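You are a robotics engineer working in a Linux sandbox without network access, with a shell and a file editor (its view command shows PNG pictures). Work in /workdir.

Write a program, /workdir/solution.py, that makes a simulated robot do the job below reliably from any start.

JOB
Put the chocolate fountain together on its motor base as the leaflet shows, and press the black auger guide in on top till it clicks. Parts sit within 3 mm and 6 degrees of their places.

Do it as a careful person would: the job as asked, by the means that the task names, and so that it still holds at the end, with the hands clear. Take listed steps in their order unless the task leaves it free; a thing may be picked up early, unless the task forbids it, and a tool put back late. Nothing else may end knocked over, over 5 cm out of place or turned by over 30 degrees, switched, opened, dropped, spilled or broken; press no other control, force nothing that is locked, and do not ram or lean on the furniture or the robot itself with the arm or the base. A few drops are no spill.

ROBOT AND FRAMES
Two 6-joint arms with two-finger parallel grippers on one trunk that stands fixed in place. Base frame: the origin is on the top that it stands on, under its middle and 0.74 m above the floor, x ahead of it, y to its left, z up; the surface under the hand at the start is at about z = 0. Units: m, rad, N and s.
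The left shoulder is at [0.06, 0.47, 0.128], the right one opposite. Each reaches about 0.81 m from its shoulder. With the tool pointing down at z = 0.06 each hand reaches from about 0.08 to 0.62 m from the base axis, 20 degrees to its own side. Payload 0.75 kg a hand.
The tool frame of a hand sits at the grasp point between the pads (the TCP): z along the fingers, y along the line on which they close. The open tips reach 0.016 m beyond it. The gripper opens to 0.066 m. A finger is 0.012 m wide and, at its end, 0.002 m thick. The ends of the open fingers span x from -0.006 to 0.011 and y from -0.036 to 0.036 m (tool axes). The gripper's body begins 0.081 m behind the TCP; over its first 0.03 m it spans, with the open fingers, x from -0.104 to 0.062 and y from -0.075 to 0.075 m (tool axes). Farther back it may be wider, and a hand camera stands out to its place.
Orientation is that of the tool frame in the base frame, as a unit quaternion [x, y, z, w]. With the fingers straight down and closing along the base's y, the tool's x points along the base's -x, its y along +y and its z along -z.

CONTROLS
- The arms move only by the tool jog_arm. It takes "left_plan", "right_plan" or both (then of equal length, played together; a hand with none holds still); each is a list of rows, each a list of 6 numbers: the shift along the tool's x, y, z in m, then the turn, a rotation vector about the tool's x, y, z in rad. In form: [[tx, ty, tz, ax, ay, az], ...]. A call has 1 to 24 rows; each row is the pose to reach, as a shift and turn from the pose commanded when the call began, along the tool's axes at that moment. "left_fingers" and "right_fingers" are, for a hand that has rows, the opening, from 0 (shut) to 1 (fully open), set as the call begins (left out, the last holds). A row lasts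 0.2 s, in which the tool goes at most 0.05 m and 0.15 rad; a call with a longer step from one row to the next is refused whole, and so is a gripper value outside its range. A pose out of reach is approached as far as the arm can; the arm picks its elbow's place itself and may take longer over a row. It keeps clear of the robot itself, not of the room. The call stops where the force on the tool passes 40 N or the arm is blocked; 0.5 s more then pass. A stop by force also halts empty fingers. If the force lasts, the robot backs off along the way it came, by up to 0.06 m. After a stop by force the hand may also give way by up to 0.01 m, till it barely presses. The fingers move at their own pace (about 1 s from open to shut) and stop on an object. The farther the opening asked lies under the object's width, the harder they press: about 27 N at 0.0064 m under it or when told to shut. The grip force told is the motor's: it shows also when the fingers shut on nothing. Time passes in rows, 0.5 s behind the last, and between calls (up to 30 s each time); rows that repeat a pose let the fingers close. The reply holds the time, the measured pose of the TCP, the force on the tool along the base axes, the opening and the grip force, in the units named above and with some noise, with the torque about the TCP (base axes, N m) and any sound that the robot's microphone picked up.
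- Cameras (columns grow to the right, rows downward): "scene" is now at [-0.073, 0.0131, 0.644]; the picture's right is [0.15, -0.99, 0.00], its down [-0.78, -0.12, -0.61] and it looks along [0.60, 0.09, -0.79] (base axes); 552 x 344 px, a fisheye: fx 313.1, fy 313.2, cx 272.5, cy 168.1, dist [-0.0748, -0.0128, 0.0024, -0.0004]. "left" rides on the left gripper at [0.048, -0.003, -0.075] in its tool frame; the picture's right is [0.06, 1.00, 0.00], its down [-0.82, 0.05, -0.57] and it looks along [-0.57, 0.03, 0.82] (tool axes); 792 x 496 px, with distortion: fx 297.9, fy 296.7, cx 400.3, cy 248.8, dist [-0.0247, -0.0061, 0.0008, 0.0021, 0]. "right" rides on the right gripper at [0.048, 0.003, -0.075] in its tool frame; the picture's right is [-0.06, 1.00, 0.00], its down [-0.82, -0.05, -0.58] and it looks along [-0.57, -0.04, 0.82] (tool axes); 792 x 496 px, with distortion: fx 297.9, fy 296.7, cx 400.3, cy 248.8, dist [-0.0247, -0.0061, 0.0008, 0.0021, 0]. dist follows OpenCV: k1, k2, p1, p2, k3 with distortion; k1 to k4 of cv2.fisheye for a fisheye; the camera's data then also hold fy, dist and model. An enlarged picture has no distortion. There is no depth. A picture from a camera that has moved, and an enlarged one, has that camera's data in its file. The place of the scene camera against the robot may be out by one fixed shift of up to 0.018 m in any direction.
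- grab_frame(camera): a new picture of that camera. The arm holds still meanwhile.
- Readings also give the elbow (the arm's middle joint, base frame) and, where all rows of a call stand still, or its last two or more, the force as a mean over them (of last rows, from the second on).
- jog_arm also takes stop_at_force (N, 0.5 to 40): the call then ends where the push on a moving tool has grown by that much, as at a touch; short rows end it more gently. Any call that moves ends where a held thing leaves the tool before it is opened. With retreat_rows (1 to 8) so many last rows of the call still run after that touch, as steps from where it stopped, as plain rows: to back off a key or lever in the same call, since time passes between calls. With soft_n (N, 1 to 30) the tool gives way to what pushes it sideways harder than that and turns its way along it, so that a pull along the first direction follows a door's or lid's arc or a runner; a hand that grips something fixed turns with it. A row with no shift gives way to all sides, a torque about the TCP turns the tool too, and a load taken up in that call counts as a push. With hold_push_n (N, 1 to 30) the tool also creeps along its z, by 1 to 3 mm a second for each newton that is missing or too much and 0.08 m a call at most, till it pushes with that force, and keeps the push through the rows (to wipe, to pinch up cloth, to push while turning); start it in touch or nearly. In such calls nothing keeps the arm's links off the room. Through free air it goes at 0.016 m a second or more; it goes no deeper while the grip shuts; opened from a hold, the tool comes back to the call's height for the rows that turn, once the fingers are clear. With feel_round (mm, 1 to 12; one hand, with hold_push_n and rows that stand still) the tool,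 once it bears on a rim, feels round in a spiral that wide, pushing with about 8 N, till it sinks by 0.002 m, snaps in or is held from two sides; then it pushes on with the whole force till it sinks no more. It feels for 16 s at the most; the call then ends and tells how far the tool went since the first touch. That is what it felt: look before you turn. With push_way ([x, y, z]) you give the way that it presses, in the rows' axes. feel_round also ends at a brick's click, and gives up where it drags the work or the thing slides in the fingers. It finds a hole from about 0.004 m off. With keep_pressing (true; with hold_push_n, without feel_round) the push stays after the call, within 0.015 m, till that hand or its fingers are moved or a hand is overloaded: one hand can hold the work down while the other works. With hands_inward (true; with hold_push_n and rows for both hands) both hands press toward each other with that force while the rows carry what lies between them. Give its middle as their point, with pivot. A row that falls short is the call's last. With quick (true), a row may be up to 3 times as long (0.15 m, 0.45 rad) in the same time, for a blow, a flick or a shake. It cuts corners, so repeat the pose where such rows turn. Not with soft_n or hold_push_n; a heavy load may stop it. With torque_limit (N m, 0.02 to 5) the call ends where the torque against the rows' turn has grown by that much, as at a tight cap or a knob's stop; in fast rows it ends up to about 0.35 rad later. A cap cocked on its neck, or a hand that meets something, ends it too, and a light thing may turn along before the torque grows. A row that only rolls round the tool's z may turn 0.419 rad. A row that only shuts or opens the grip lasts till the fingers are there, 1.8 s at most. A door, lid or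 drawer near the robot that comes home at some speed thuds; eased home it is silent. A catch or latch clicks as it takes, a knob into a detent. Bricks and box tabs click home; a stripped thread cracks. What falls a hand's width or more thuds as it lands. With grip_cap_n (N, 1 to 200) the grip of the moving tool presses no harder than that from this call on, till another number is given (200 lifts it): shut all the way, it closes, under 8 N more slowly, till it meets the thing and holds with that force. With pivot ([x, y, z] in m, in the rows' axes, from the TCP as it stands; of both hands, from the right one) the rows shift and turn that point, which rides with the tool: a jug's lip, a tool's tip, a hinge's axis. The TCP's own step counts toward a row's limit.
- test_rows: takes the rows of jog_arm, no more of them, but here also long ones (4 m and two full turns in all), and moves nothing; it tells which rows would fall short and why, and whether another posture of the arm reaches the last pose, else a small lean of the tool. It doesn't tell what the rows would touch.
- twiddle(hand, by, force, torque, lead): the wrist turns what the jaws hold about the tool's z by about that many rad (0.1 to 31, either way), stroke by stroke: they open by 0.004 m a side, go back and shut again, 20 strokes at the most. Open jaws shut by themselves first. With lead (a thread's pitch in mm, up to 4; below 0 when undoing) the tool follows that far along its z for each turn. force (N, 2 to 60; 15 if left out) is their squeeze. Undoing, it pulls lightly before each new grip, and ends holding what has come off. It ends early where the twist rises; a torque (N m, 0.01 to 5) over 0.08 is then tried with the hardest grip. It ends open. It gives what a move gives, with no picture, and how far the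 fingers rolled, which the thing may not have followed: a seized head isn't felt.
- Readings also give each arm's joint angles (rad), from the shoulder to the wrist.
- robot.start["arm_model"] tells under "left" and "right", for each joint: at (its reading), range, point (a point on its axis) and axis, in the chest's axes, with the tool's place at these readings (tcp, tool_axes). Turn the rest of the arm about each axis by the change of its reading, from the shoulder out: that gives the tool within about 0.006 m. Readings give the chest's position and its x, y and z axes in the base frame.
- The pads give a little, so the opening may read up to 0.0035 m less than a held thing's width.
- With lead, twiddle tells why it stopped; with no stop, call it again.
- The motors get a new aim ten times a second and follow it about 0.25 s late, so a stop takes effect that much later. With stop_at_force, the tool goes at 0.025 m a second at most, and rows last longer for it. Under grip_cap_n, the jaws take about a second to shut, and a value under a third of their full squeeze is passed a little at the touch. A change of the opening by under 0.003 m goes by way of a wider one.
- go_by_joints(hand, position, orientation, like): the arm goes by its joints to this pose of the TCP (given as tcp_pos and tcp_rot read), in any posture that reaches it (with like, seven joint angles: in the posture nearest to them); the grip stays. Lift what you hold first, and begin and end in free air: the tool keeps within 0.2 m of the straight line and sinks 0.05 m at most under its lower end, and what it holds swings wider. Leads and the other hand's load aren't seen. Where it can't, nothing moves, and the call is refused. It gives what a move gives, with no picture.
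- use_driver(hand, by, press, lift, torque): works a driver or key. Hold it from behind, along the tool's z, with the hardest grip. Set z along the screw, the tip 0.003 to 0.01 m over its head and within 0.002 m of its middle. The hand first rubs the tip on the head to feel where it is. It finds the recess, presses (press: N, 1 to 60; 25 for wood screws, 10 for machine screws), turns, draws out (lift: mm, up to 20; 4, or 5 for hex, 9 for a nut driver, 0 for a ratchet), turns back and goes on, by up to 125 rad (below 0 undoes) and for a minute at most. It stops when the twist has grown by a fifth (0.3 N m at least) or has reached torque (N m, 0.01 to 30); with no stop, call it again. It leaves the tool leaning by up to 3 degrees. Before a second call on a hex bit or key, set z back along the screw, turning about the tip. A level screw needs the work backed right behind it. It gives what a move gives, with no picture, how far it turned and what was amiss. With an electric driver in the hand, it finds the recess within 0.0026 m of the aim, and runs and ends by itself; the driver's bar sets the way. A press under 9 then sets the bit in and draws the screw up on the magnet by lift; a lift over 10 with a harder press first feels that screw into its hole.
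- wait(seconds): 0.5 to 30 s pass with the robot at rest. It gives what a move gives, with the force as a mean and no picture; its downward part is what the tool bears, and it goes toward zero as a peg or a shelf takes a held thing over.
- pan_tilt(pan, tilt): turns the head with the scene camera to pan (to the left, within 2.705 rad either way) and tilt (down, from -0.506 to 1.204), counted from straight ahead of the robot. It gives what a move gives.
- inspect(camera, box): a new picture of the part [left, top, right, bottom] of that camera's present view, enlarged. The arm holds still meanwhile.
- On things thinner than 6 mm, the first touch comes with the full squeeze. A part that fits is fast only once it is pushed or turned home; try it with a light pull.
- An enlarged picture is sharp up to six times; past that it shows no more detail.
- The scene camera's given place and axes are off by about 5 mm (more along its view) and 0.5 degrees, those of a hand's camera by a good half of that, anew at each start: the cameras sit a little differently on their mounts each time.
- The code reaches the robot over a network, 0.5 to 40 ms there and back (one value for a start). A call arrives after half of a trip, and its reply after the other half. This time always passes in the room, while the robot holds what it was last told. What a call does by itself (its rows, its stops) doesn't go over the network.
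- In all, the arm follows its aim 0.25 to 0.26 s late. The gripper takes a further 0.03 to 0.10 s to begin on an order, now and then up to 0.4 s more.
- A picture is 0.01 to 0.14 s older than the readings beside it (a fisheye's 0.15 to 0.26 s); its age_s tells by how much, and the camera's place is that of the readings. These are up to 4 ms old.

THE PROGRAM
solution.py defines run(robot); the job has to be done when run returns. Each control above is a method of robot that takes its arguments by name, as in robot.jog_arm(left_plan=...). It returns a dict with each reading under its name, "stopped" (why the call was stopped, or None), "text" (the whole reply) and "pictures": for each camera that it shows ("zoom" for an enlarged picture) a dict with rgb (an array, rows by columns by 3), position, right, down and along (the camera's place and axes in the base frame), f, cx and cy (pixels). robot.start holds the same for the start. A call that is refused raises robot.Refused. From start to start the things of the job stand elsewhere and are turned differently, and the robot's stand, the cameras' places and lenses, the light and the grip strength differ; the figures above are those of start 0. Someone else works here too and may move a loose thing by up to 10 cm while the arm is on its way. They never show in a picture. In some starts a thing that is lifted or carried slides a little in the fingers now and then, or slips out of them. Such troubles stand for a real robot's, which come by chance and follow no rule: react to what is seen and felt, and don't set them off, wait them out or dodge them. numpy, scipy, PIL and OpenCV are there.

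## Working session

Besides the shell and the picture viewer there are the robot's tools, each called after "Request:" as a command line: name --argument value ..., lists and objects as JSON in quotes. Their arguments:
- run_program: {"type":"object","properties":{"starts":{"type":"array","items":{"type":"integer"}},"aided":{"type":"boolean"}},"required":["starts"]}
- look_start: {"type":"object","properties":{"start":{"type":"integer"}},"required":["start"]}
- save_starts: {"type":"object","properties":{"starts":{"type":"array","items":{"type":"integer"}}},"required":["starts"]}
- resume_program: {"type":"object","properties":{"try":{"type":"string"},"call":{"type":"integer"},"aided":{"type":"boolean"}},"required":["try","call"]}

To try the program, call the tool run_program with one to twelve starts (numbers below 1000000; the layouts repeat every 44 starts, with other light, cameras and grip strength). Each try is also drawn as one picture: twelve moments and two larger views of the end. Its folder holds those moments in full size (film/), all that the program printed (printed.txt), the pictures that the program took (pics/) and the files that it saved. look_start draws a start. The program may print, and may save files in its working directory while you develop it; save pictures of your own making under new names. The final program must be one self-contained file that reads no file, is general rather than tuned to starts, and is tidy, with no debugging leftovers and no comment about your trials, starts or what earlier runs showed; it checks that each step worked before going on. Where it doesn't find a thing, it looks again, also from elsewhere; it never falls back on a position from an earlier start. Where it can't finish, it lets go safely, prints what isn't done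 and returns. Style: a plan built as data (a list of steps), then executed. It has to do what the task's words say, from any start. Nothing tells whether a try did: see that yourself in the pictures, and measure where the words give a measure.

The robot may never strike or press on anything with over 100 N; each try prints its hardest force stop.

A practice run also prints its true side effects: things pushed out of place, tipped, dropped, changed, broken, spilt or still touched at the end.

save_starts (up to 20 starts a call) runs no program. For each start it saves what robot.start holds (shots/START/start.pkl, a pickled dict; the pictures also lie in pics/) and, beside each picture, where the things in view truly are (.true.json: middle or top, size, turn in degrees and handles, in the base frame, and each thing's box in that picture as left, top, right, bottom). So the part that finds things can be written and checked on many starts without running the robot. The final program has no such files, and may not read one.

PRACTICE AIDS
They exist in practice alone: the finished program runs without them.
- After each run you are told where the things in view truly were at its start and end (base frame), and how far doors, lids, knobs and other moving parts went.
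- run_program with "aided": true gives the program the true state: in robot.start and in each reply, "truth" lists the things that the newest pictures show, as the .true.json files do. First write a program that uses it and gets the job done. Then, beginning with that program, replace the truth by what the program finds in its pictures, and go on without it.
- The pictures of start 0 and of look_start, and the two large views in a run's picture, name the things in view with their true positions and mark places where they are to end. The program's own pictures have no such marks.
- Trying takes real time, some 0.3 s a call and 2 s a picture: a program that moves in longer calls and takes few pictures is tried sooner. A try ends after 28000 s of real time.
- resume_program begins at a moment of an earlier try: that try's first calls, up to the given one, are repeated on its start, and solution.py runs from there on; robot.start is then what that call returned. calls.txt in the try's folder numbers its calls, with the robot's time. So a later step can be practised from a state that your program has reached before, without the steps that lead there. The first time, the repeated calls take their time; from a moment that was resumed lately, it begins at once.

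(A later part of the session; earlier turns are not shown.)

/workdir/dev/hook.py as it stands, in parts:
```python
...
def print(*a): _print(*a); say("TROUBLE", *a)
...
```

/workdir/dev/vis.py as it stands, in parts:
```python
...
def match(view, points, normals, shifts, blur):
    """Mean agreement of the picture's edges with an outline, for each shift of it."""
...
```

Request:
run_program --starts '[10,11,13,15,16,17,18,20,21,22,23,24]' --aided true

```text
start 10: the program ran to its end; ended at 350 s after 327 calls; force stops 0; side effects: none; picture: runs/026_start10/film.png
truly, at the start (base frame, m): fountain motor base middle [0.274, 0.168, 0.046], turned 104.0 degrees; fountain basin middle [0.333, 0.434, 0.021], turned -3.0 degrees; auger middle [0.155, 0.361, 0.083], turned -111.0 degrees; fountain column middle [0.062, 0.303, 0.074], turned 54.0 degrees; large tier middle [0.366, -0.239, 0.017], turned -170.0 degrees; medium tier middle [0.363, -0.015, 0.017], turned -95.0 degrees; small tier middle [0.167, -0.264, 0.017], turned -115.0 degrees; crown middle [0.213, 0.017, 0.011], turned -166.0 degrees; auger guide middle [0.133, 0.163, 0.017], turned 94.0 degrees; leaflet middle [0.569, 0.06, 0.133], turned -90.0 degrees; auger stand middle [0.155, 0.361, 0.015], turned -111.0 degrees; green tea tin middle [0.385, -0.39, 0.03], turned -92.0 degrees; purple tea tin middle [0.295, -0.39, 0.03], turned -65.0 degrees
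truly, at the end (base frame, m): fountain motor base middle [0.272, 0.168, 0.046], turned 105.0 degrees; fountain basin middle [0.273, 0.168, 0.083], turned -46.0 degrees; auger middle [0.272, 0.168, 0.145], turned -90.0 degrees; fountain column middle [0.273, 0.168, 0.14], turned -104.0 degrees; large tier middle [0.273, 0.167, 0.124], turned 24.0 degrees; medium tier middle [0.363, -0.015, 0.017], turned -95.0 degrees; small tier middle [0.167, -0.264, 0.017], turned -115.0 degrees; crown middle [0.213, 0.017, 0.011], turned -166.0 degrees; auger guide middle [0.133, 0.163, 0.017], turned 94.0 degrees; purple tea tin middle [0.295, -0.39, 0.03], turned -65.0 degrees; green tea tin middle [0.385, -0.39, 0.03], turned -92.0 degrees; auger stand middle [0.155, 0.361, 0.015], turned -111.0 degrees; red tea tin middle [0.295, -0.475, 0.03], turned -74.0 degrees; yellow tea tin middle [0.385, -0.475, 0.03], turned -101.0 degrees; tea scoop middle [0.195, -0.48, 0.009], turned -90.0 degrees; blue tea tin middle [0.295, -0.56, 0.03], turned -83.0 degrees
the left arm didn't get there: stopped in row 9 (left hand): the held thing left the tool; the commanded pose is now the measured one
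the right arm didn't get there: stopped in row 6 (right hand): the held thing left the tool; the commanded pose is now the measured one
the right arm didn't get there: stopped in row 10 (right hand): the held thing left the tool; the commanded pose is now the measured one
the large tier is lost
the large tier is lost

start 11: the program ran to its end; ended at 586 s after 503 calls; force stops 0; side effects: none; picture: runs/026_start11/film.png
truly, at the start (base frame, m): fountain motor base middle [0.329, 0.114, 0.046], turned -89.0 degrees; fountain basin middle [0.394, 0.386, 0.021], turned -98.0 degrees; auger middle [0.152, 0.309, 0.083], turned -75.0 degrees; fountain column middle [0.462, 0.204, 0.074], turned 148.0 degrees; large tier middle [0.41, -0.195, 0.017], turned 10.0 degrees; medium tier middle [0.359, -0.026, 0.017], turned -86.0 degrees; small tier middle [0.19, -0.284, 0.017], turned -7.0 degrees; crown middle [0.152, -0.057, 0.011], turned 2.0 degrees; auger guide middle [0.222, -0.034, 0.017], turned -57.0 degrees; leaflet middle [0.619, 0.11, 0.133], turned -90.0 degrees; purple tea tin middle [0.345, -0.34, 0.03], turned -65.0 degrees; auger stand middle [0.152, 0.309, 0.015], turned -75.0 degrees; green tea tin middle [0.435, -0.34, 0.03], turned -92.0 degrees; red tea tin middle [0.345, -0.425, 0.03], turned -74.0 degrees; tea scoop middle [0.245, -0.43, 0.009], turned -90.0 degrees; yellow tea tin middle [0.435, -0.425, 0.03], turned -101.0 degrees
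truly, at the end (base frame, m): fountain motor base middle [0.329, 0.114, 0.046], turned -89.0 degrees; fountain basin middle [0.33, 0.115, 0.083], turned -135.0 degrees; auger middle [0.33, 0.114, 0.145], turned -51.0 degrees; fountain column middle [0.33, 0.115, 0.14], turned 129.0 degrees; large tier middle [0.33, 0.116, 0.124], turned 98.0 degrees; medium tier middle [0.33, 0.115, 0.15], turned -87.0 degrees; small tier middle [0.33, 0.116, 0.176], turned 152.0 degrees; crown middle [0.331, 0.115, 0.211], turned 16.0 degrees; auger guide middle [0.33, 0.115, 0.223], turned -7.0 degrees; purple tea tin middle [0.345, -0.34, 0.03], turned -65.0 degrees; red tea tin middle [0.345, -0.425, 0.03], turned -74.0 degrees; green tea tin middle [0.435, -0.34, 0.03], turned -92.0 degrees; yellow tea tin middle [0.435, -0.425, 0.03], turned -101.0 degrees; tea scoop middle [0.245, -0.43, 0.009], turned -90.0 degrees; blue tea tin middle [0.345, -0.51, 0.03], turned -83.0 degrees; auger stand middle [0.151, 0.309, 0.015], turned -75.0 degrees

start 13: the program ran to its end; ended at 583 s after 512 calls; force stops 0; side effects: none; picture: runs/026_start13/film.png
truly, at the start (base frame, m): fountain motor base middle [0.249, 0.134, 0.046], turned -150.0 degrees; fountain basin middle [0.386, 0.365, 0.021], turned 175.0 degrees; auger middle [0.156, 0.348, 0.083], turned -84.0 degrees; fountain column middle [0.274, -0.061, 0.074], turned -179.0 degrees; large tier middle [0.439, -0.19, 0.017], turned -89.0 degrees; medium tier middle [0.429, 0.012, 0.017], turned -85.0 degrees; small tier middle [0.104, -0.247, 0.017], turned -125.0 degrees; crown middle [0.281, -0.167, 0.011], turned 143.0 degrees; auger guide middle [0.417, 0.171, 0.017], turned -63.0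 degrees; leaflet middle [0.619, 0.11, 0.133], turned -90.0 degrees; auger stand middle [0.156, 0.348, 0.015], turned -84.0 degrees; purple tea tin middle [0.345, -0.34, 0.03], turned -65.0 degrees; green tea tin middle [0.435, -0.34, 0.03], turned -92.0 degrees; red tea tin middle [0.345, -0.425, 0.03], turned -74.0 degrees
truly, at the end (base frame, m): fountain motor base middle [0.249, 0.134, 0.046], turned -150.0 degrees; fountain basin middle [0.25, 0.134, 0.083], turned 134.0 degrees; fountain column middle [0.25, 0.134, 0.14], turned -172.0 degrees; large tier middle [0.25, 0.134, 0.124], turned -12.0 degrees; medium tier middle [0.25, 0.134, 0.15], turned -109.0 degrees; small tier middle [0.25, 0.134, 0.176], turned -114.0 degrees; crown middle [0.25, 0.134, 0.211], turned 139.0 degrees; auger guide middle [0.25, 0.134, 0.223], turned -97.0 degrees; purple tea tin middle [0.345, -0.34, 0.03], turned -65.0 degrees; red tea tin middle [0.345, -0.425, 0.03], turned -74.0 degrees; auger stand middle [0.156, 0.348, 0.015], turned -84.0 degrees; green tea tin middle [0.435, -0.34, 0.03], turned -92.0 degrees; yellow tea tin middle [0.435, -0.425, 0.03], turned -101.0 degrees; tea scoop middle [0.245, -0.43, 0.009], turned -90.0 degrees; blue tea tin middle [0.345, -0.51, 0.03], turned -83.0 degrees; black tea tin middle [0.435, -0.51, 0.03], turned -110.0 degrees

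start 15: the program ran to its end; ended at 604 s after 534 calls; force stops 0; side effects: none; picture: runs/026_start15/film.png
truly, at the start (base frame, m): fountain motor base middle [0.302, 0.109, 0.046], turned -89.0 degrees; fountain basin middle [0.387, 0.37, 0.021], turned -97.0 degrees; auger middle [0.214, 0.334, 0.083], turned -98.0 degrees; fountain column middle [0.076, 0.094, 0.074], turned 98.0 degrees; large tier middle [0.369, -0.195, 0.017], turned -74.0 degrees; medium tier middle [0.44, -0.015, 0.017], turned -90.0 degrees; small tier middle [0.151, -0.131, 0.017], turned -123.0 degrees; crown middle [0.304, -0.055, 0.011], turned -101.0 degrees; auger guide middle [0.192, 0.18, 0.017], turned -6.0 degrees; auger stand middle [0.214, 0.334, 0.015], turned -98.0 degrees; leaflet middle [0.619, 0.11, 0.133], turned -90.0 degrees; purple tea tin middle [0.345, -0.34, 0.03], turned -65.0 degrees; green tea tin middle [0.435, -0.34, 0.03], turned -92.0 degrees
truly, at the end (base frame, m): fountain motor base middle [0.302, 0.109, 0.046], turned -89.0 degrees; fountain basin middle [0.303, 0.109, 0.083], turned -137.0 degrees; fountain column middle [0.303, 0.108, 0.14], turned 132.0 degrees; large tier middle [0.303, 0.108, 0.124], turned -80.0 degrees; medium tier middle [0.303, 0.109, 0.15], turned -72.0 degrees; small tier middle [0.303, 0.108, 0.176], turned -80.0 degrees; crown middle [0.303, 0.109, 0.211], turned -180.0 degrees; auger guide middle [0.303, 0.108, 0.223], turned -56.0 degrees; purple tea tin middle [0.345, -0.34, 0.03], turned -65.0 degrees; auger stand middle [0.213, 0.335, 0.015], turned -98.0 degrees; red tea tin middle [0.345, -0.425, 0.03], turned -74.0 degrees; green tea tin middle [0.435, -0.34, 0.03], turned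 -92.0 degrees; yellow tea tin middle [0.435, -0.425, 0.03], turned -101.0 degrees; tea scoop middle [0.245, -0.43, 0.009], turned -90.0 degrees; blue tea tin middle [0.345, -0.51, 0.03], turned -83.0 degrees; black tea tin middle [0.435, -0.51, 0.03], turned -110.0 degrees

start 16: the program ran to its end; ended at 548 s after 514 calls; force stops 0; side effects: none; picture: runs/026_start16/film.png
truly, at the start (base frame, m): fountain motor base middle [0.351, 0.021, 0.046], turned -94.0 degrees; fountain basin middle [0.397, 0.246, 0.021], turned -87.0 degrees; auger middle [0.234, 0.311, 0.083], turned -97.0 degrees; fountain column middle [0.231, 0.181, 0.074], turned 12.0 degrees; large tier middle [0.419, -0.287, 0.017], turned 81.0 degrees; medium tier middle [0.434, -0.125, 0.017], turned -88.0 degrees; small tier middle [0.123, -0.274, 0.017], turned -60.0 degrees; crown middle [0.197, 0.036, 0.011], turned -112.0 degrees; auger guide middle [0.129, 0.129, 0.017], turned -117.0 degrees; leaflet middle [0.619, 0.01, 0.133], turned -90.0 degrees; auger stand middle [0.234, 0.311, 0.015], turned -97.0 degrees; purple tea tin middle [0.345, -0.44, 0.03], turned -65.0 degrees
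truly, at the end (base frame, m): fountain motor base middle [0.351, 0.021, 0.046], turned -94.0 degrees; fountain basin middle [0.351, 0.022, 0.083], turned -109.0 degrees; auger middle [0.352, 0.021, 0.145], turned -92.0 degrees; fountain column middle [0.352, 0.022, 0.14], turned -2.0 degrees; large tier middle [0.352, 0.023, 0.124], turned 128.0 degrees; medium tier middle [0.352, 0.023, 0.15], turned -88.0 degrees; small tier middle [0.352, 0.022, 0.176], turned -162.0 degrees; crown middle [0.235, 0.132, 0.011], turned 72.0 degrees; auger guide middle [0.129, 0.129, 0.017], turned -117.0 degrees; purple tea tin middle [0.345, -0.44, 0.03], turned -65.0 degrees; auger stand middle [0.234, 0.311, 0.015], turned -97.0 degrees; green tea tin middle [0.435, -0.44, 0.03], turned -92.0 degrees; red tea tin middle [0.345, -0.525, 0.03], turned -74.0 degrees; yellow tea tin middle [0.435, -0.525, 0.03], turned -101.0 degrees; tea scoop middle [0.245, -0.53, 0.009], turned -90.0 degrees; blue tea tin middle [0.345, -0.61, 0.03], turned -83.0 degrees
the right arm didn't get there: stopped in row 9 (right hand): the held thing left the tool; the commanded pose is now the measured one
the left arm didn't get there: stopped in row 11 (left hand): the held thing left the tool; the commanded pose is now the measured one
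the crown is lost
the crown is lost
the crown is lost

start 17: the program ran to its end; ended at 540 s after 484 calls; force stops 0; side effects: none; picture: runs/026_start17/film.png
truly, at the start (base frame, m): fountain motor base middle [0.225, 0.032, 0.046], turned -96.0 degrees; fountain basin middle [0.398, 0.271, 0.021], turned -90.0 degrees; auger middle [0.207, 0.276, 0.083], turned -116.0 degrees; fountain column middle [0.154, 0.171, 0.074], turned 56.0 degrees; large tier middle [0.219, -0.171, 0.017], turned 177.0 degrees; medium tier middle [0.414, -0.102, 0.017], turned 71.0 degrees; small tier middle [0.252, -0.321, 0.017], turned 161.0 degrees; crown middle [0.365, 0.052, 0.011], turned -86.0 degrees; auger guide middle [0.453, 0.033, 0.017], turned -140.0 degrees; leaflet middle [0.619, 0.01, 0.133], turned -90.0 degrees; auger stand middle [0.207, 0.276, 0.015], turned -116.0 degrees; purple tea tin middle [0.345, -0.44, 0.03], turned -65.0 degrees; green tea tin middle [0.435, -0.44, 0.03], turned -92.0 degrees; red tea tin middle [0.345, -0.525, 0.03], turned -74.0 degrees; yellow tea tin middle [0.435, -0.525, 0.03], turned -101.0 degrees; tea scoop middle [0.245, -0.53, 0.009], turned -90.0 degrees
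truly, at the end (base frame, m): fountain motor base middle [0.225, 0.032, 0.046], turned -96.0 degrees; fountain basin middle [0.225, 0.031, 0.083], turned -112.0 degrees; auger middle [0.224, 0.031, 0.145], turned -61.0 degrees; fountain column middle [0.224, 0.032, 0.14], turned 45.0 degrees; large tier middle [0.225, 0.033, 0.124], turned 158.0 degrees; medium tier middle [0.224, 0.032, 0.15], turned 98.0 degrees; small tier middle [0.225, 0.032, 0.176], turned -179.0 degrees; crown middle [0.224, 0.032, 0.211], turned -27.0 degrees; auger guide middle [0.224, 0.032, 0.223], turned 168.0 degrees; purple tea tin middle [0.345, -0.44, 0.03], turned -65.0 degrees; auger stand middle [0.207, 0.276, 0.015], turned -116.0 degrees; green tea tin middle [0.435, -0.44, 0.03], turned -92.0 degrees; red tea tin middle [0.345, -0.525, 0.03], turned -74.0 degrees; tea scoop middle [0.245, -0.53, 0.009], turned -90.0 degrees; yellow tea tin middle [0.435, -0.525, 0.03], turned -101.0 degrees; blue tea tin middle [0.345, -0.61, 0.03], turned -83.0 degrees

start 18: the program ran to its end; ended at 560 s after 497 calls; force stops 0; side effects: none; picture: runs/026_start18/film.png
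truly, at the start (base frame, m): fountain motor base middle [0.261, 0.021, 0.046], turned 70.0 degrees; fountain basin middle [0.392, 0.339, 0.021], turned -89.0 degrees; auger middle [0.203, 0.409, 0.083], turned -109.0 degrees; fountain column middle [0.065, 0.204, 0.074], turned 138.0 degrees; large tier middle [0.432, -0.194, 0.017], turned -86.0 degrees; medium tier middle [0.436, 0.001, 0.017], turned -85.0 degrees; small tier middle [0.289, -0.161, 0.017], turned -178.0 degrees; crown middle [0.394, 0.186, 0.011], turned 10.0 degrees; auger guide middle [0.101, -0.105, 0.017], turned -61.0 degrees; black tea tin middle [0.435, -0.51, 0.03], turned -110.0 degrees; yellow tea tin middle [0.435, -0.425, 0.03], turned -101.0 degrees; blue tea tin middle [0.345, -0.51, 0.03], turned -83.0 degrees; red tea tin middle [0.345, -0.425, 0.03], turned -74.0 degrees; green tea tin middle [0.435, -0.34, 0.03], turned -92.0 degrees; purple tea tin middle [0.345, -0.34, 0.03], turned -65.0 degrees; tea scoop middle [0.245, -0.43, 0.009], turned -90.0 degrees
truly, at the end (base frame, m): fountain motor base middle [0.261, 0.021, 0.046], turned 70.0 degrees; fountain basin middle [0.261, 0.021, 0.083], turned -131.0 degrees; auger middle [0.261, 0.021, 0.145], turned -133.0 degrees; fountain column middle [0.262, 0.022, 0.14], turned 116.0 degrees; large tier middle [0.262, 0.021, 0.124], turned -71.0 degrees; medium tier middle [0.262, 0.022, 0.15], turned -116.0 degrees; small tier middle [0.262, 0.021, 0.176], turned -179.0 degrees; crown middle [0.262, 0.022, 0.211], turned -48.0 degrees; auger guide middle [0.262, 0.022, 0.223], turned -25.0 degrees; purple tea tin middle [0.345, -0.34, 0.03], turned -65.0 degrees; red tea tin middle [0.345, -0.425, 0.03], turned -74.0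 degrees; green tea tin middle [0.435, -0.34, 0.03], turned -92.0 degrees; auger stand middle [0.203, 0.409, 0.015], turned -109.0 degrees; tea scoop middle [0.245, -0.43, 0.009], turned -90.0 degrees; yellow tea tin middle [0.435, -0.425, 0.03], turned -101.0 degrees; blue tea tin middle [0.345, -0.51, 0.03], turned -83.0 degrees

start 20: the program ran to its end; ended at 574 s after 523 calls; force stops 0; side effects: none; picture: runs/026_start20/film.png
truly, at the start (base frame, m): fountain motor base middle [0.251, -0.026, 0.046], turned -111.0 degrees; fountain basin middle [0.402, 0.249, 0.021], turned -89.0 degrees; auger middle [0.2, 0.288, 0.083], turned -109.0 degrees; fountain column middle [0.237, 0.141, 0.074], turned -105.0 degrees; large tier middle [0.406, -0.278, 0.017], turned 2.0 degrees; medium tier middle [0.443, -0.107, 0.017], turned -92.0 degrees; small tier middle [0.069, -0.186, 0.017], turned -16.0 degrees; crown middle [0.281, -0.356, 0.011], turned -103.0 degrees; auger guide middle [0.381, 0.063, 0.017], turned 71.0 degrees; purple tea tin middle [0.345, -0.44, 0.03], turned -65.0 degrees; green tea tin middle [0.435, -0.44, 0.03], turned -92.0 degrees; auger stand middle [0.2, 0.288, 0.015], turned -109.0 degrees; leaflet middle [0.619, 0.01, 0.133], turned -90.0 degrees; red tea tin middle [0.345, -0.525, 0.03], turned -74.0 degrees; yellow tea tin middle [0.435, -0.525, 0.03], turned -101.0 degrees; tea scoop middle [0.245, -0.53, 0.009], turned -90.0 degrees
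truly, at the end (base frame, m): fountain motor base middle [0.251, -0.026, 0.046], turned -111.0 degrees; fountain basin middle [0.251, -0.026, 0.083], turned -128.0 degrees; auger middle [0.251, -0.026, 0.145], turned -68.0 degrees; fountain column middle [0.251, -0.025, 0.14], turned -112.0 degrees; large tier middle [0.251, -0.025, 0.124], turned 39.0 degrees; medium tier middle [0.251, -0.024, 0.15], turned -69.0 degrees; small tier middle [0.251, -0.025, 0.176], turned 6.0 degrees; crown middle [0.25, -0.025, 0.211], turned -77.0 degrees; auger guide middle [0.251, -0.025, 0.223], turned 37.0 degrees; purple tea tin middle [0.345, -0.44, 0.03], turned -65.0 degrees; auger stand middle [0.199, 0.288, 0.015], turned -109.0 degrees; green tea tin middle [0.435, -0.44, 0.03], turned -92.0 degrees; red tea tin middle [0.345, -0.525, 0.03], turned -74.0 degrees; tea scoop middle [0.245, -0.53, 0.009], turned -90.0 degrees; yellow tea tin middle [0.435, -0.525, 0.03], turned -101.0 degrees; blue tea tin middle [0.345, -0.61, 0.03], turned -83.0 degrees
the auger guide isn't where it was

start 21: the program ran to its end; ended at 609 s after 529 calls; force stops 0; side effects: none; picture: runs/026_start21/film.png
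truly, at the start (base frame, m): fountain motor base middle [0.26, 0.076, 0.046], turned -87.0 degrees; fountain basin middle [0.339, 0.322, 0.021], turned -90.0 degrees; auger middle [0.158, 0.252, 0.083], turned -66.0 degrees; fountain column middle [0.104, 0.044, 0.074], turned 88.0 degrees; large tier middle [0.433, -0.262, 0.017], turned -8.0 degrees; medium tier middle [0.342, -0.084, 0.017], turned -102.0 degrees; small tier middle [0.278, -0.29, 0.017], turned 172.0 degrees; crown middle [-0.008, -0.124, 0.011], turned 8.0 degrees; auger guide middle [0.231, -0.074, 0.017], turned 165.0 degrees; leaflet middle [0.569, 0.06, 0.133], turned -90.0 degrees; purple tea tin middle [0.295, -0.39, 0.03], turned -65.0 degrees; green tea tin middle [0.385, -0.39, 0.03], turned -92.0 degrees; auger stand middle [0.158, 0.252, 0.015], turned -66.0 degrees; red tea tin middle [0.295, -0.475, 0.03], turned -74.0 degrees; yellow tea tin middle [0.385, -0.475, 0.03], turned -101.0 degrees; tea scoop middle [0.195, -0.48, 0.009], turned -90.0 degrees
truly, at the end (base frame, m): fountain motor base middle [0.26, 0.076, 0.046], turned -87.0 degrees; fountain basin middle [0.261, 0.076, 0.083], turned -123.0 degrees; fountain column middle [0.261, 0.076, 0.14], turned 108.0 degrees; large tier middle [0.261, 0.076, 0.124], turned 33.0 degrees; medium tier middle [0.261, 0.076, 0.15], turned -69.0 degrees; small tier middle [0.261, 0.076, 0.176], turned -66.0 degrees; crown middle [0.261, 0.075, 0.211], turned 16.0 degrees; auger guide middle [0.261, 0.076, 0.223], turned -175.0 degrees; purple tea tin middle [0.295, -0.39, 0.03], turned -65.0 degrees; green tea tin middle [0.385, -0.39, 0.03], turned -92.0 degrees; red tea tin middle [0.295, -0.475, 0.03], turned -74.0 degrees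; yellow tea tin middle [0.385, -0.475, 0.03], turned -101.0 degrees; auger stand middle [0.159, 0.251, 0.015], turned -66.0 degrees; tea scoop middle [0.195, -0.48, 0.009], turned -90.0 degrees; blue tea tin middle [0.295, -0.56, 0.03], turned -83.0 degrees; black tea tin middle [0.385, -0.56, 0.03], turned -110.0 degrees
the crown isn't where it was

start 22: the program ran to its end; ended at 580 s after 499 calls; force stops 0; side effects: none; picture: runs/026_start22/film.png
truly, at the start (base frame, m): fountain motor base middle [0.339, 0.133, 0.046], turned -90.0 degrees; fountain basin middle [0.344, 0.466, 0.021], turned 4.0 degrees; auger middle [0.157, 0.381, 0.083], turned -71.0 degrees; fountain column middle [0.174, 0.238, 0.074], turned -163.0 degrees; large tier middle [0.37, -0.196, 0.017], turned -76.0 degrees; medium tier middle [0.371, -0.032, 0.017], turned -87.0 degrees; small tier middle [0.079, -0.137, 0.017], turned 24.0 degrees; crown middle [0.098, 0.048, 0.011], turned 82.0 degrees; auger guide middle [0.219, 0.06, 0.017], turned 148.0 degrees; black tea tin middle [0.385, -0.51, 0.03], turned -110.0 degrees; yellow tea tin middle [0.385, -0.425, 0.03], turned -101.0 degrees; blue tea tin middle [0.295, -0.51, 0.03], turned -83.0 degrees; red tea tin middle [0.295, -0.425, 0.03], turned -74.0 degrees; green tea tin middle [0.385, -0.34, 0.03], turned -92.0 degrees; purple tea tin middle [0.295, -0.34, 0.03], turned -65.0 degrees; tea scoop middle [0.195, -0.43, 0.009], turned -90.0 degrees
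truly, at the end (base frame, m): fountain motor base middle [0.339, 0.133, 0.046], turned -90.0 degrees; fountain basin middle [0.34, 0.133, 0.083], turned -40.0 degrees; auger middle [0.34, 0.133, 0.145], turned -60.0 degrees; fountain column middle [0.341, 0.133, 0.14], turned -63.0 degrees; large tier middle [0.341, 0.133, 0.124], turned -74.0 degrees; medium tier middle [0.341, 0.133, 0.15], turned -124.0 degrees; small tier middle [0.341, 0.133, 0.176], turned 62.0 degrees; crown middle [0.341, 0.133, 0.211], turned 71.0 degrees; auger guide middle [0.341, 0.133, 0.223], turned 91.0 degrees; purple tea tin middle [0.295, -0.34, 0.03], turned -65.0 degrees; green tea tin middle [0.385, -0.34, 0.03], turned -92.0 degrees; red tea tin middle [0.295, -0.425, 0.03], turned -74.0 degrees; yellow tea tin middle [0.385, -0.425, 0.03], turned -101.0 degrees; auger stand middle [0.156, 0.38, 0.015], turned -71.0 degrees; blue tea tin middle [0.295, -0.51, 0.03], turned -83.0 degrees; tea scoop middle [0.195, -0.43, 0.009], turned -90.0 degrees

start 23: the program ran to its end; ended at 606 s after 525 calls; force stops 0; side effects: none; picture: runs/026_start23/film.png
truly, at the start (base frame, m): fountain motor base middle [0.232, 0.085, 0.046], turned -99.0 degrees; fountain basin middle [0.339, 0.32, 0.021], turned -92.0 degrees; auger middle [0.152, 0.316, 0.083], turned -70.0 degrees; fountain column middle [0.378, 0.111, 0.074], turned 103.0 degrees; large tier middle [0.301, -0.231, 0.017], turned -91.0 degrees; medium tier middle [0.391, -0.08, 0.017], turned -91.0 degrees; small tier middle [0.124, -0.256, 0.017], turned 175.0 degrees; crown middle [0.095, -0.072, 0.011], turned 103.0 degrees; auger guide middle [0.205, -0.069, 0.017], turned 47.0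 degrees; leaflet middle [0.569, 0.06, 0.133], turned -90.0 degrees; auger stand middle [0.152, 0.316, 0.015], turned -70.0 degrees; purple tea tin middle [0.295, -0.39, 0.03], turned -65.0 degrees; green tea tin middle [0.385, -0.39, 0.03], turned -92.0 degrees; red tea tin middle [0.295, -0.475, 0.03], turned -74.0 degrees; yellow tea tin middle [0.385, -0.475, 0.03], turned -101.0 degrees; tea scoop middle [0.195, -0.48, 0.009], turned -90.0 degrees
truly, at the end (base frame, m): fountain motor base middle [0.232, 0.085, 0.046], turned -99.0 degrees; fountain basin middle [0.232, 0.085, 0.083], turned -124.0 degrees; fountain column middle [0.232, 0.084, 0.14], turned 74.0 degrees; large tier middle [0.233, 0.084, 0.124], turned -72.0 degrees; medium tier middle [0.233, 0.084, 0.15], turned -82.0 degrees; small tier middle [0.232, 0.085, 0.176], turned 179.0 degrees; crown middle [0.232, 0.085, 0.211], turned 108.0 degrees; auger guide middle [0.232, 0.084, 0.223], turned 78.0 degrees; purple tea tin middle [0.295, -0.39, 0.03], turned -65.0 degrees; green tea tin middle [0.385, -0.39, 0.03], turned -92.0 degrees; red tea tin middle [0.295, -0.475, 0.03], turned -74.0 degrees; auger stand middle [0.152, 0.316, 0.015], turned -70.0 degrees; yellow tea tin middle [0.385, -0.475, 0.03], turned -101.0 degrees; tea scoop middle [0.195, -0.48, 0.009], turned -90.0 degrees; blue tea tin middle [0.295, -0.56, 0.03], turned -83.0 degrees; black tea tin middle [0.385, -0.56, 0.03], turned -110.0 degrees

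start 24: the program ran to its end; ended at 630 s after 561 calls; force stops 0; side effects: none; picture: runs/026_start24/film.png
truly, at the start (base frame, m): fountain motor base middle [0.332, 0.119, 0.046], turned 14.0 degrees; fountain basin middle [0.418, 0.409, 0.021], turned -86.0 degrees; auger middle [0.181, 0.342, 0.083], turned -105.0 degrees; fountain column middle [0.089, 0.154, 0.074], turned 100.0 degrees; large tier middle [0.471, -0.26, 0.017], turned -97.0 degrees; medium tier middle [0.42, -0.049, 0.017], turned -85.0 degrees; small tier middle [0.258, -0.232, 0.017], turned -92.0 degrees; crown middle [0.161, 0.025, 0.011], turned 30.0 degrees; auger guide middle [0.304, -0.024, 0.017], turned 71.0 degrees; leaflet middle [0.616, 0.061, 0.133], turned -90.0 degrees; auger stand middle [0.181, 0.342, 0.015], turned -105.0 degrees; purple tea tin middle [0.345, -0.39, 0.03], turned -65.0 degrees; green tea tin middle [0.435, -0.39, 0.03], turned -92.0 degrees
truly, at the end (base frame, m): fountain motor base middle [0.332, 0.119, 0.046], turned 14.0 degrees; fountain basin middle [0.332, 0.119, 0.083], turned -130.0 degrees; auger middle [0.332, 0.119, 0.145], turned -93.0 degrees; fountain column middle [0.332, 0.119, 0.14], turned -136.0 degrees; large tier middle [0.332, 0.119, 0.124], turned 33.0 degrees; medium tier middle [0.332, 0.119, 0.15], turned -99.0 degrees; small tier middle [0.331, 0.119, 0.176], turned -84.0 degrees; crown middle [0.332, 0.119, 0.211], turned 39.0 degrees; auger guide middle [0.332, 0.119, 0.223], turned 76.0 degrees; purple tea tin middle [0.345, -0.39, 0.03], turned -65.0 degrees; auger stand middle [0.181, 0.342, 0.015], turned -105.0 degrees; green tea tin middle [0.435, -0.39, 0.03], turned -92.0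 degrees; red tea tin middle [0.345, -0.475, 0.03], turned -74.0 degrees; yellow tea tin middle [0.435, -0.475, 0.03], turned -101.0 degrees; tea scoop middle [0.245, -0.48, 0.009], turned -90.0 degrees; blue tea tin middle [0.345, -0.56, 0.03], turned -83.0 degrees
the right hand's camera doesn't see the tower
the right hand's camera doesn't see the tower
the auger guide isn't where it was
```

```bash
cd /workdir; ./sum.py 026 | cut -c1-260
```

```text
026_start10 basin L p0 0.65  | recov  p0 1.00  | basin L p1 0.58 0.7/-0.3/4 | auger L p1 0.64 0.6/0.2/3 | colum L p3 0.58 0.6/-0.4/4 | large R p0 0.57  | recov  p0 1.00  | recov  p0 1.00  | recov  p0 1.00 
      c43 STOPPED jog_arm stopped in row 9 (left hand): the held thing left the tool
      c44 TROUBLE the left arm didn't get there: stopped in row 9 (left hand): the held thing left the tool; the commanded pose is now the measured one
      c290 STOPPED jog_arm stopped in row 6 (right hand): the held thing left the tool
      c291 TROUBLE the right arm didn't get there: stopped in row 6 (right hand): the held thing left the tool; the commanded pose is now the measured one
      c293 MOVED fountain column [0.276, 0.169, 0.14] [0.277, 0.168, 0.196] tilt 0
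      c294 MOVED auger [0.277, 0.168, 0.145] [0.272, 0.168, 0.145] tilt 0
      c294 MOVED fountain column [0.277, 0.168, 0.196] [0.273, 0.168, 0.14] tilt 0
      c294 STOPPED jog_arm stopped in row 10 (right hand): the held thing left the tool
      c295 TROUBLE the right arm didn't get there: stopped in row 10 (right hand): the held thing left the tool; the commanded pose is now the measured one
      c313 TROUBLE the large tier is lost
      c327 TROUBLE the large tier is lost
      c327 END real 771s
026_start11 basin L p2f1 0.52 0.4/-0.4/5 | auger L p1 0.57 0.6/0.3/2 | colum L p3 0.52 0.1/-0.2/2 | large R p2 0.55 0.5/-0.5/4 | mediu R p1 0.65 0.4/0.2/1 | small R p1 0.66 0.7/0.2/0 | crown L p1 0.61 0.9/-0.2/7 | guide L p1 0.50 0.1/0.3/9
      c199 MOVED auger [0.328, 0.116, 0.145] [0.331, 0.113, 0.145] tilt 2
      c272 MOVED fountain column [0.328, 0.112, 0.141] [0.33, 0.116, 0.14] tilt 1
      c495 TEXT heard: snap
      c503 END real 1153s
026_start13 basin L p1 0.62 0.7/-0.3/3 | auger L p1 0.57 0.6/0.1/3 | colum L p3 0.63 0.7/-0.4/4 | large R p2f1 0.53 0.5/-0.5/2 | mediu L p1 0.72 0.6/0.1/2 | small L p1 0.77 0.1/0.1/3 | crown L p1 0.69 0.2/-0.2/7 | guide L p1 0.58 0.4/0.2/9
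      c504 TEXT heard: snap
      c512 END real 1122s
026_start15 basin L p2f1 0.57 0.5/-0.4/5 | auger L p1 0.56 0.8/0.2/2 | colum L p3 0.59 1.2/-0.4/5 | large L p3f1 0.51 0.1/0.1/3 | mediu R p2 0.63 0.4/0.1/4 | small L p1 0.70 0.1/0.2/3 | crown L p1 0.65 0.4/-0.1/7 | guide L p1 0.51 0.2/0.3/6
      c110 MOVED auger [0.214, 0.334, 0.083] [0.215, 0.33, 0.083] tilt 4
      c197 MOVED auger [0.301, 0.11, 0.145] [0.304, 0.107, 0.145] tilt 2
      c210 MOVED auger [0.301, 0.11, 0.145] [0.304, 0.107, 0.145] tilt 2
      c279 MOVED auger [0.302, 0.109, 0.145] [0.305, 0.106, 0.145] tilt 4
      c285 MOVED auger [0.305, 0.105, 0.145] [0.302, 0.109, 0.145] tilt 0
      c285 MOVED fountain column [0.305, 0.105, 0.141] [0.303, 0.109, 0.14] tilt 0
      c526 TEXT heard: snap
      c534 END real 1235s
026_start16 basin L p2f1 0.39 0.8/-0.8/7 | auger L p1 0.62 0.4/0.1/2 | colum R p3 0.59 1.1/-0.2/5 | large R p2 0.66 0.5/-0.1/1 | mediu R p0 0.68  | recov  p0 1.00  | mediu R p2 0.70 0.5/0.1/1 | small R p1 0.71 0.2/0.2/1 | crown L p0 0.64  | recov  p0 1.00  | r
      c328 STOPPED jog_arm stopped in row 9 (right hand): the held thing left the tool
      c329 TROUBLE the right arm didn't get there: stopped in row 9 (right hand): the held thing left the tool; the commanded pose is now the measured one
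      c467 STOPPED jog_arm stopped in row 11 (left hand): the held thing left the tool
      c468 TROUBLE the left arm didn't get there: stopped in row 11 (left hand): the held thing left the tool; the commanded pose is now the measured one
      c486 TROUBLE the crown is lost
      c500 TROUBLE the crown is lost
      c514 TROUBLE the crown is lost
      c514 END real 1137s
026_start17 basin L p1 0.55 1.1/-0.1/7 | auger L p1 0.57 0.9/0.2/2 | colum R p3 0.57 0.7/-0.4/5 | large R p2 0.66 0.9/-0.3/4 | mediu R p1 0.68 0.1/0.1/3 | small R p1 0.74 0.6/0.1/1 | crown L p1 0.63 0.4/-0.1/2 | guide L p1 0.51 0.1/0.2/2
      c476 TEXT heard: snap
      c484 END real 1088s
026_start18 basin L p1 0.63 0.8/-1.0/7 | auger L p1 0.54 0.5/0.1/2 | colum R p3 0.60 1.5/-0.2/6 | large R p1 0.64 0.4/-0.3/1 | mediu R p1 0.71 0.5/0.1/2 | small R p1 0.75 0.4/0.1/1 | crown L p1 0.63 0.3/-0.2/4 | guide L p1 0.50 0.0/0.2/4
      c184 MOVED auger [0.26, 0.019, 0.145] [0.261, 0.023, 0.145] tilt 1
      c199 MOVED auger [0.259, 0.02, 0.145] [0.262, 0.023, 0.145] tilt 1
      c489 TEXT heard: snap
      c497 END real 1083s
026_start20 basin L p1 0.56 1.3/-0.5/7 | auger L p1 0.52 0.8/0.2/1 | colum R p3 0.62 0.8/-0.3/5 | large R p2 0.62 0.6/0.0/6 | mediu R p1 0.71 0.9/0.1/7 | small L p1 0.68 0.2/0.1/4 | crown R p1 0.63 0.5/-0.0/3 | guide L p0 0.06  | recov  p0 1.00  | guide L p1 0
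      c456 MOVED auger guide [0.381, 0.063, 0.017] [0.38, 0.153, 0.017] tilt 0
      c461 TROUBLE the auger guide isn't where it was
      c515 TEXT heard: snap
      c523 END real 1130s
026_start21 basin L p1 0.63 0.8/-0.6/7 | auger R p1 0.61 0.8/0.2/1 | colum L p3 0.59 0.9/-0.3/6 | large R p1 0.66 0.4/-0.4/4 | mediu R p1 0.72 0.5/0.1/2 | small R p2f1 0.72 0.2/0.2/0 | crown L p0 0.08  | recov  p0 1.00  | crown L p1 0.68 0.3/-0.1/4 | guide R p
      c411 MOVED crown [-0.008, -0.124, 0.011] [0.087, -0.109, 0.011] tilt 0
      c416 TROUBLE the crown isn't where it was
      c521 TEXT heard: snap
      c529 END real 1237s
026_start22 basin L p1 0.53 1.3/-0.4/5 | auger L p1 0.58 1.1/-0.2/2 | colum L p3 0.57 1.2/-0.5/4 | large L p2f1 0.52 0.3/0.2/5 | mediu R p2f1 0.71 0.5/0.1/1 | small L p1 0.67 0.4/0.1/1 | crown L p1 0.60 0.6/-0.2/6 | guide L p1 0.42 0.1/0.2/8
      c491 TEXT heard: snap
      c499 END real 1228s
026_start23 basin L p1 0.58 0.8/-0.4/3 | auger L p1 0.59 0.4/0.2/2 | colum L p3 0.53 0.8/-0.3/4 | large R p2f1 0.59 0.4/-0.8/4 | mediu L p1 0.70 0.6/0.1/2 | small L p1 0.69 0.4/0.1/3 | crown L p1 0.64 0.3/-0.2/7 | guide R p1 0.60 0.4/0.1/5
      c193 MOVED auger [0.231, 0.087, 0.145] [0.233, 0.083, 0.145] tilt 2
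      c517 TEXT heard: snap
      c525 END real 1211s
026_start24 basin L p2f1 0.42 1.7/0.4/6 | auger L p0 1.00  | recov  p0 1.00  | auger L p0 1.00  | recov  p0 1.00  | auger L p1 0.62 1.4/0.3/2 | colum L p3 0.57 0.2/-0.3/2 | large R p2f1 0.61 0.7/-0.5/5 | mediu L p1 0.71 0.6/0.1/4 | small L p1 0.73 0.2/0.1/6 | 
      c89 TROUBLE the right hand's camera doesn't see the tower
      c94 TROUBLE the right hand's camera doesn't see the tower
      c491 MOVED auger guide [0.304, -0.024, 0.017] [0.316, -0.108, 0.017] tilt 0
      c494 TROUBLE the auger guide isn't where it was
      c553 TEXT heard: snap
      c561 END real 1197s
```

```bash
cd /workdir; awk '/===== large/{f=1} f' runs/026_start10/dbg.txt | cut -c1-230 | head -70
```

```text
c244 ===== large tier state_244 real 581s cpu 25s {'left': '[2 -0 -3 2 12 -67]', 'right': '[-5 -2 -3 -3 3 18]'}
c245 #77 follow_tower Stack score 0.63 n703 moved [0.7 0.2 -0.1 1.2 1.4]
c245 move large tier 2.24 right [0.96 0.46 1.60 -0.66 1.63 2.32] [1.23 0.65 0.63 -0.00 1.02 0.00] [60 139]
c247 #78 train_on_tower Stack score 0.65 n785 moved [-2.4 6.4 0.5 9.5 3.4]
c248 #79 train_on_tower Stack score 0.64 n567 moved [-1.0 -2.5 -0.4 6.6 3.8]
c250   right travel miss [0.6 -0.5 6.1 4.7 -1.8] F [-3.4 -4.4 0.6] gap [65.9]
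c251   aim_at gauge moved [0.1 0.1 0.0] F [-3.4 -4.4 0.6] [-3.1 -3.9 1.6] dt 0.7
c255   gauge 5 [3.6 9.2 7.1 4.3 1.3 4.3] q [0.97 0.48 1.60 -0.66 1.61 2.30] lead [0.8 -16.0 -13.4 -2.9 6.9 -3.0]
c256   creep [0.6 0.1 1.2] [-0.1 -0.0 -0.1]
c257 #80 look_before_grip large tier score 0.82 n247 moved [-4.1 2.5 1.0 10.6 -5.3]
c258   right bring miss [0.3 -0.9 -1.5 -1.7 -3.7] F [0.2 0.7 2.9] gap [65.9]
c260 #81 look_before_grip large tier score 0.77 n229 moved [0.0 -0.3 -0.4 -0.9 -1.6]
c261   right pick miss [-1.3 0.2 -1.0 4.2 4.7] F [1.2 0.6 3.6] gap [65.9]
c263 #82 look_before_grip large tier score 0.66 n138 moved [-0.0 -0.4 0.3 -2.4 -1.4]
c264   fingers 0.0 gap [56.2]
c265   right pick miss [2.7 0.1 4.7 -5.4 -5.4] F [0.2 0.0 -5.4] gap [56.2]
c267 #83 check_grip large tier score 0.57 n218 moved [1.1 1.2 -7.3 0.4 -6.4]
c269   right travel miss [-1.5 1.7 3.0 12.8 -0.8] F [-4.3 -13.8 -6.2] gap [55.8]
c270   aim_at gauge moved [0.1 0.5 0.5] F [-4.3 -13.8 -6.2] [-0.2 -3.2 -1.9] dt 0.7
c272   gauge 3 [5.1 14.8 1.0 1.0 1.0 5.3] q [1.24 0.66 0.64 0.01 1.02 -0.02] lead [0.2 -22.8 -16.6 -2.0 -1.2 -0.6]
c274 #84 check_grip large tier score 0.78 n248 moved [1.8 3.2 -2.8 67.4 -26.3]
c275   creep [0.0 0.0 0.0] [-0.0 0.6 -1.9]
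c278 #86 sight large tier score 0.72 n370 moved [-2.0 -2.0 3.0 4.3 3.5] sd [0.8 1.2 0.7] SEAT [1.3 1.3 122.8 55.7 -14.4] ERR [0.1 0.4 0.2] tilt 4 A [-0.6 0.3 0.1] [-0.0 0.7 0.5] no
c279   right bring miss [-0.8 -0.1 -1.9 -1.5 5.0] F [1.0 0.8 1.7] gap [55.8]
c280   right land miss [0.4 0.7 -0.5 4.4 -3.0] F [4.2 12.6 0.5] gap [55.8]
c281   right land miss [-0.2 -0.4 -1.8 -2.1 -0.0] F [3.3 6.8 -0.7] gap [55.8]
c282   right land miss [-0.8 -0.4 -0.8 -2.1 0.9] F [5.2 13.3 1.3] gap [55.8]
c283   right land miss [1.1 -0.6 0.2 -0.1 -0.4] F [4.9 13.1 1.5] gap [55.8]
c287 #88 sight large tier score 0.72 n520 moved [-0.2 0.0 -0.2 7.6 -2.6] sd [0.5 0.9 0.4] SEAT [-1.4 0.7 55.8 8.1 -2.0] ERR [0.6 -0.5 0.2] tilt 0 A no [-0.1 -0.3 0.0] [0.2 0.8 0.3]
c288   right land miss [-0.4 -0.1 3.9 2.1 0.3] F [6.9 15.9 2.0] gap [55.8]
c289   right land miss [0.9 -0.7 -0.8 -2.5 -0.0] F [6.3 16.9 1.2] gap [55.8]
c290 STOPPED jog_arm stopped in row 6 (right hand): the held thing left the tool
c291   aim_at play moved [-0.1 -0.5 -0.1] F [2.1 6.8 3.3] [2.1 6.2 0.8] dt 0.8
c291 TROUBLE the right arm didn't get there: stopped in row 6 (right hand): the held thing left the tool; the commanded pose is now the measured one
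c291 ===== recover state_291 real 688s cpu 28s {'left': '[3 1 1 -9 3 -62]', 'right': '[-3 -1 -4 -4 6 12]'}
c292   creep [-0.1 0.0 0.1] [0.3 0.8 0.1]
c293 MOVED fountain column [0.276, 0.169, 0.14] [0.277, 0.168, 0.196] tilt 0
c293   right recover miss [-2.4 -1.7 21.6 41.7 -14.8] F [1.7 7.7 -2.5] gap [39.4]
c294 MOVED auger [0.277, 0.168, 0.145] [0.272, 0.168, 0.145] tilt 0
c294 MOVED fountain column [0.277, 0.168, 0.196] [0.273, 0.168, 0.14] tilt 0
c294 STOPPED jog_arm stopped in row 10 (right hand): the held thing left the tool
c295   aim_at play moved [-2.3 -3.1 -2.1] F [-4.7 -11.6 -6.0] [-3.0 -8.5 -5.4] dt 0.7
c295 TROUBLE the right arm didn't get there: stopped in row 10 (right hand): the held thing left the tool; the commanded pose is now the measured one
c295 ===== recover state_295 real 714s cpu 28s {'left': '[3 1 1 -9 3 -62]', 'right': '[-3 -1 -4 -4 6 12]'}
c297   right travel miss [0.1 0.9 -3.0 9.1 13.2] F [5.6 1.3 3.3] gap [0.0]
c298   fingers 0.066 gap [65.5]
c299 #89 confirm large tier score 0.00 n0 moved [2.7 2.7 0.0 0.0 0.0]
c313 TROUBLE the large tier is lost
c313 ===== recover state_313 real 747s cpu 32s {'left': '[3 1 1 -9 3 -62]', 'right': '[-3 -1 -4 -4 6 12]'}
c327 TROUBLE the large tier is lost
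c327 END real 771s
```

```bash
cd /workdir; grep -E "^c(31[89]|32[0-9]|33[0-6]) " runs/026_start16/dbg.txt | cut -c1-200; echo; grep -E "^c(45[5-9]|46[0-9]|47[0-9]|48[0-9]) " runs/026_start16/dbg.txt | cut -c1-200
```

```text
c318   gauge 3 [5.8 10.5 8.4 1.0 1.2 2.5] q [0.66 0.22 1.61 0.27 0.84 -0.49] lead [-1.2 -16.9 -11.4 4.0 -3.2 -2.8]
c320 #99 look_before_grip medium tier score 0.84 n283 moved [-6.2 -4.3 -1.7 -21.7 13.9]
c321   right bring miss [-0.8 0.3 0.7 -0.8 1.6] F [1.4 1.4 2.0] gap [66.0]
c323 #100 look_before_grip medium tier score 0.76 n335 moved [0.1 0.8 0.7 -1.6 2.1]
c324   right pick miss [0.3 0.2 -0.4 -1.1 2.4] F [1.3 -0.1 3.1] gap [66.0]
c326 #101 look_before_grip medium tier score 0.68 n322 moved [-0.0 0.1 -0.1 -0.8 0.3]
c327   fingers 0.0 gap [51.2]
c328 STOPPED jog_arm stopped in row 9 (right hand): the held thing left the tool
c329   aim_at play moved [-0.4 -0.1 -1.0] F [0.0 1.1 3.4] [-1.9 -0.5 -1.5] dt 0.8
c329 TROUBLE the right arm didn't get there: stopped in row 9 (right hand): the held thing left the tool; the commanded pose is now the measured one
c329 ===== recover state_329 real 788s cpu 31s {'left': '[-0 -5 2 18 10 5]', 'right': '[6 -2 6 -10 -39 22]'}
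c331   right travel miss [3.8 -1.1 -4.8 8.3 12.7] F [5.2 2.0 3.3] gap [0.0]
c332   fingers 0.066 gap [66.0]
c333 #102 confirm medium tier score 0.80 n292 moved [-2.1 2.0 -3.0 1.1 2.6]
c333 ===== medium tier state_333 real 794s cpu 31s {'left': '[-0 -5 2 18 10 5]', 'right': '[6 -2 6 -10 -39 22]'}
c334 #103 follow_tower Stack score 0.69 n599 moved [0.1 0.0 -0.2 1.0 -0.9]
c334 move medium tier 0.47 right [0.68 0.19 1.60 0.24 0.82 -0.45] [1.02 0.41 0.91 0.00 1.26 -0.00] [138 113]
c336 #104 train_on_tower Stack score 0.61 n702 moved [-0.4 0.8 -0.4 -0.1 -1.8]

c457   gauge 5 [1.7 11.4 5.1 4.0 1.0 1.0] q [-1.33 0.10 1.76 0.15 0.89 -0.40] lead [1.7 -18.1 -7.8 -3.3 2.0 0.7]
c459 #140 look_before_grip crown score 0.72 n570 moved [3.4 -3.4 4.0 -7.8 -5.6]
c460   left bring miss [-0.6 -1.7 0.5 -3.0 0.5] F [-0.4 -0.3 2.8] gap [65.6]
c462 #141 look_before_grip crown score 0.64 n656 moved [-0.4 -0.1 -0.0 2.3 -0.2]
c463   left pick miss [-1.3 1.5 -1.4 1.3 1.1] F [1.3 0.3 2.7] gap [65.6]
c465 #142 look_before_grip crown score 0.66 n668 moved [-0.2 -0.2 0.2 0.3 0.6]
c466   fingers 0.0 gap [56.4]
c467 STOPPED jog_arm stopped in row 11 (left hand): the held thing left the tool
c468   aim_at play moved [-1.0 0.4 -0.9] F [0.5 -0.1 2.3] [0.2 -1.2 -1.3] dt 0.8
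c468 TROUBLE the left arm didn't get there: stopped in row 11 (left hand): the held thing left the tool; the commanded pose is now the measured one
c468 ===== recover state_468 real 1057s cpu 43s {'left': '[-1 1 3 13 9 4]', 'right': '[4 -1 6 -12 -40 29]'}
c470   left travel miss [2.0 1.6 -1.2 -8.5 13.0] F [4.9 -1.4 3.3] gap [0.0]
c471   fingers 0.066 gap [66.0]
c472 #143 confirm crown score 0.05 n421 moved [11.7 -9.5 -0.1 0.0 0.1]
c486 TROUBLE the crown is lost
c486 ===== recover state_486 real 1089s cpu 47s {'left': '[-1 1 3 13 9 4]', 'right': '[4 -1 6 -12 -40 29]'}
```

```bash
cd /workdir; for d in runs/020* runs/024* runs/026*; do echo -n "$(basename $d): "; grep -E "check_grip| sight " $d/dbg.txt | python3 -c "
import sys,re
o=[]
for l in sys.stdin:
    m=re.match(r'c(\d+) #\d+ (\w+) (.*) score ([\d.]+) n\d+ moved \[(.*?)\]',l)
    v=[float(x) for x in m[5].split()]
    if m[2]=='check_grip' and v[2]<-2.5: o.append('c%s %s %.1f'%(m[1],m[3][:6],v[2]))
print(' | '.join(o))"; done
```

```text
020_start2: 
020_start5: 
020_start7: 
020_start8: c96 auger -6.0
024_start10: c123 auger -4.2
024_start11: 
024_start12: 
024_start14: 
024_start19: 
024_start25: c335 medium -5.3 | c434 crown -7.0
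024_start6: 
024_start9: 
026_start10: c76 basin -2.9 | c267 large  -7.3 | c274 large  -2.8
026_start11: 
026_start13: 
026_start15: 
026_start16: c143 auger -3.9
026_start17: 
026_start18: 
026_start20: 
026_start21: 
026_start22: 
026_start23: c256 large  -5.0
026_start24: 
```

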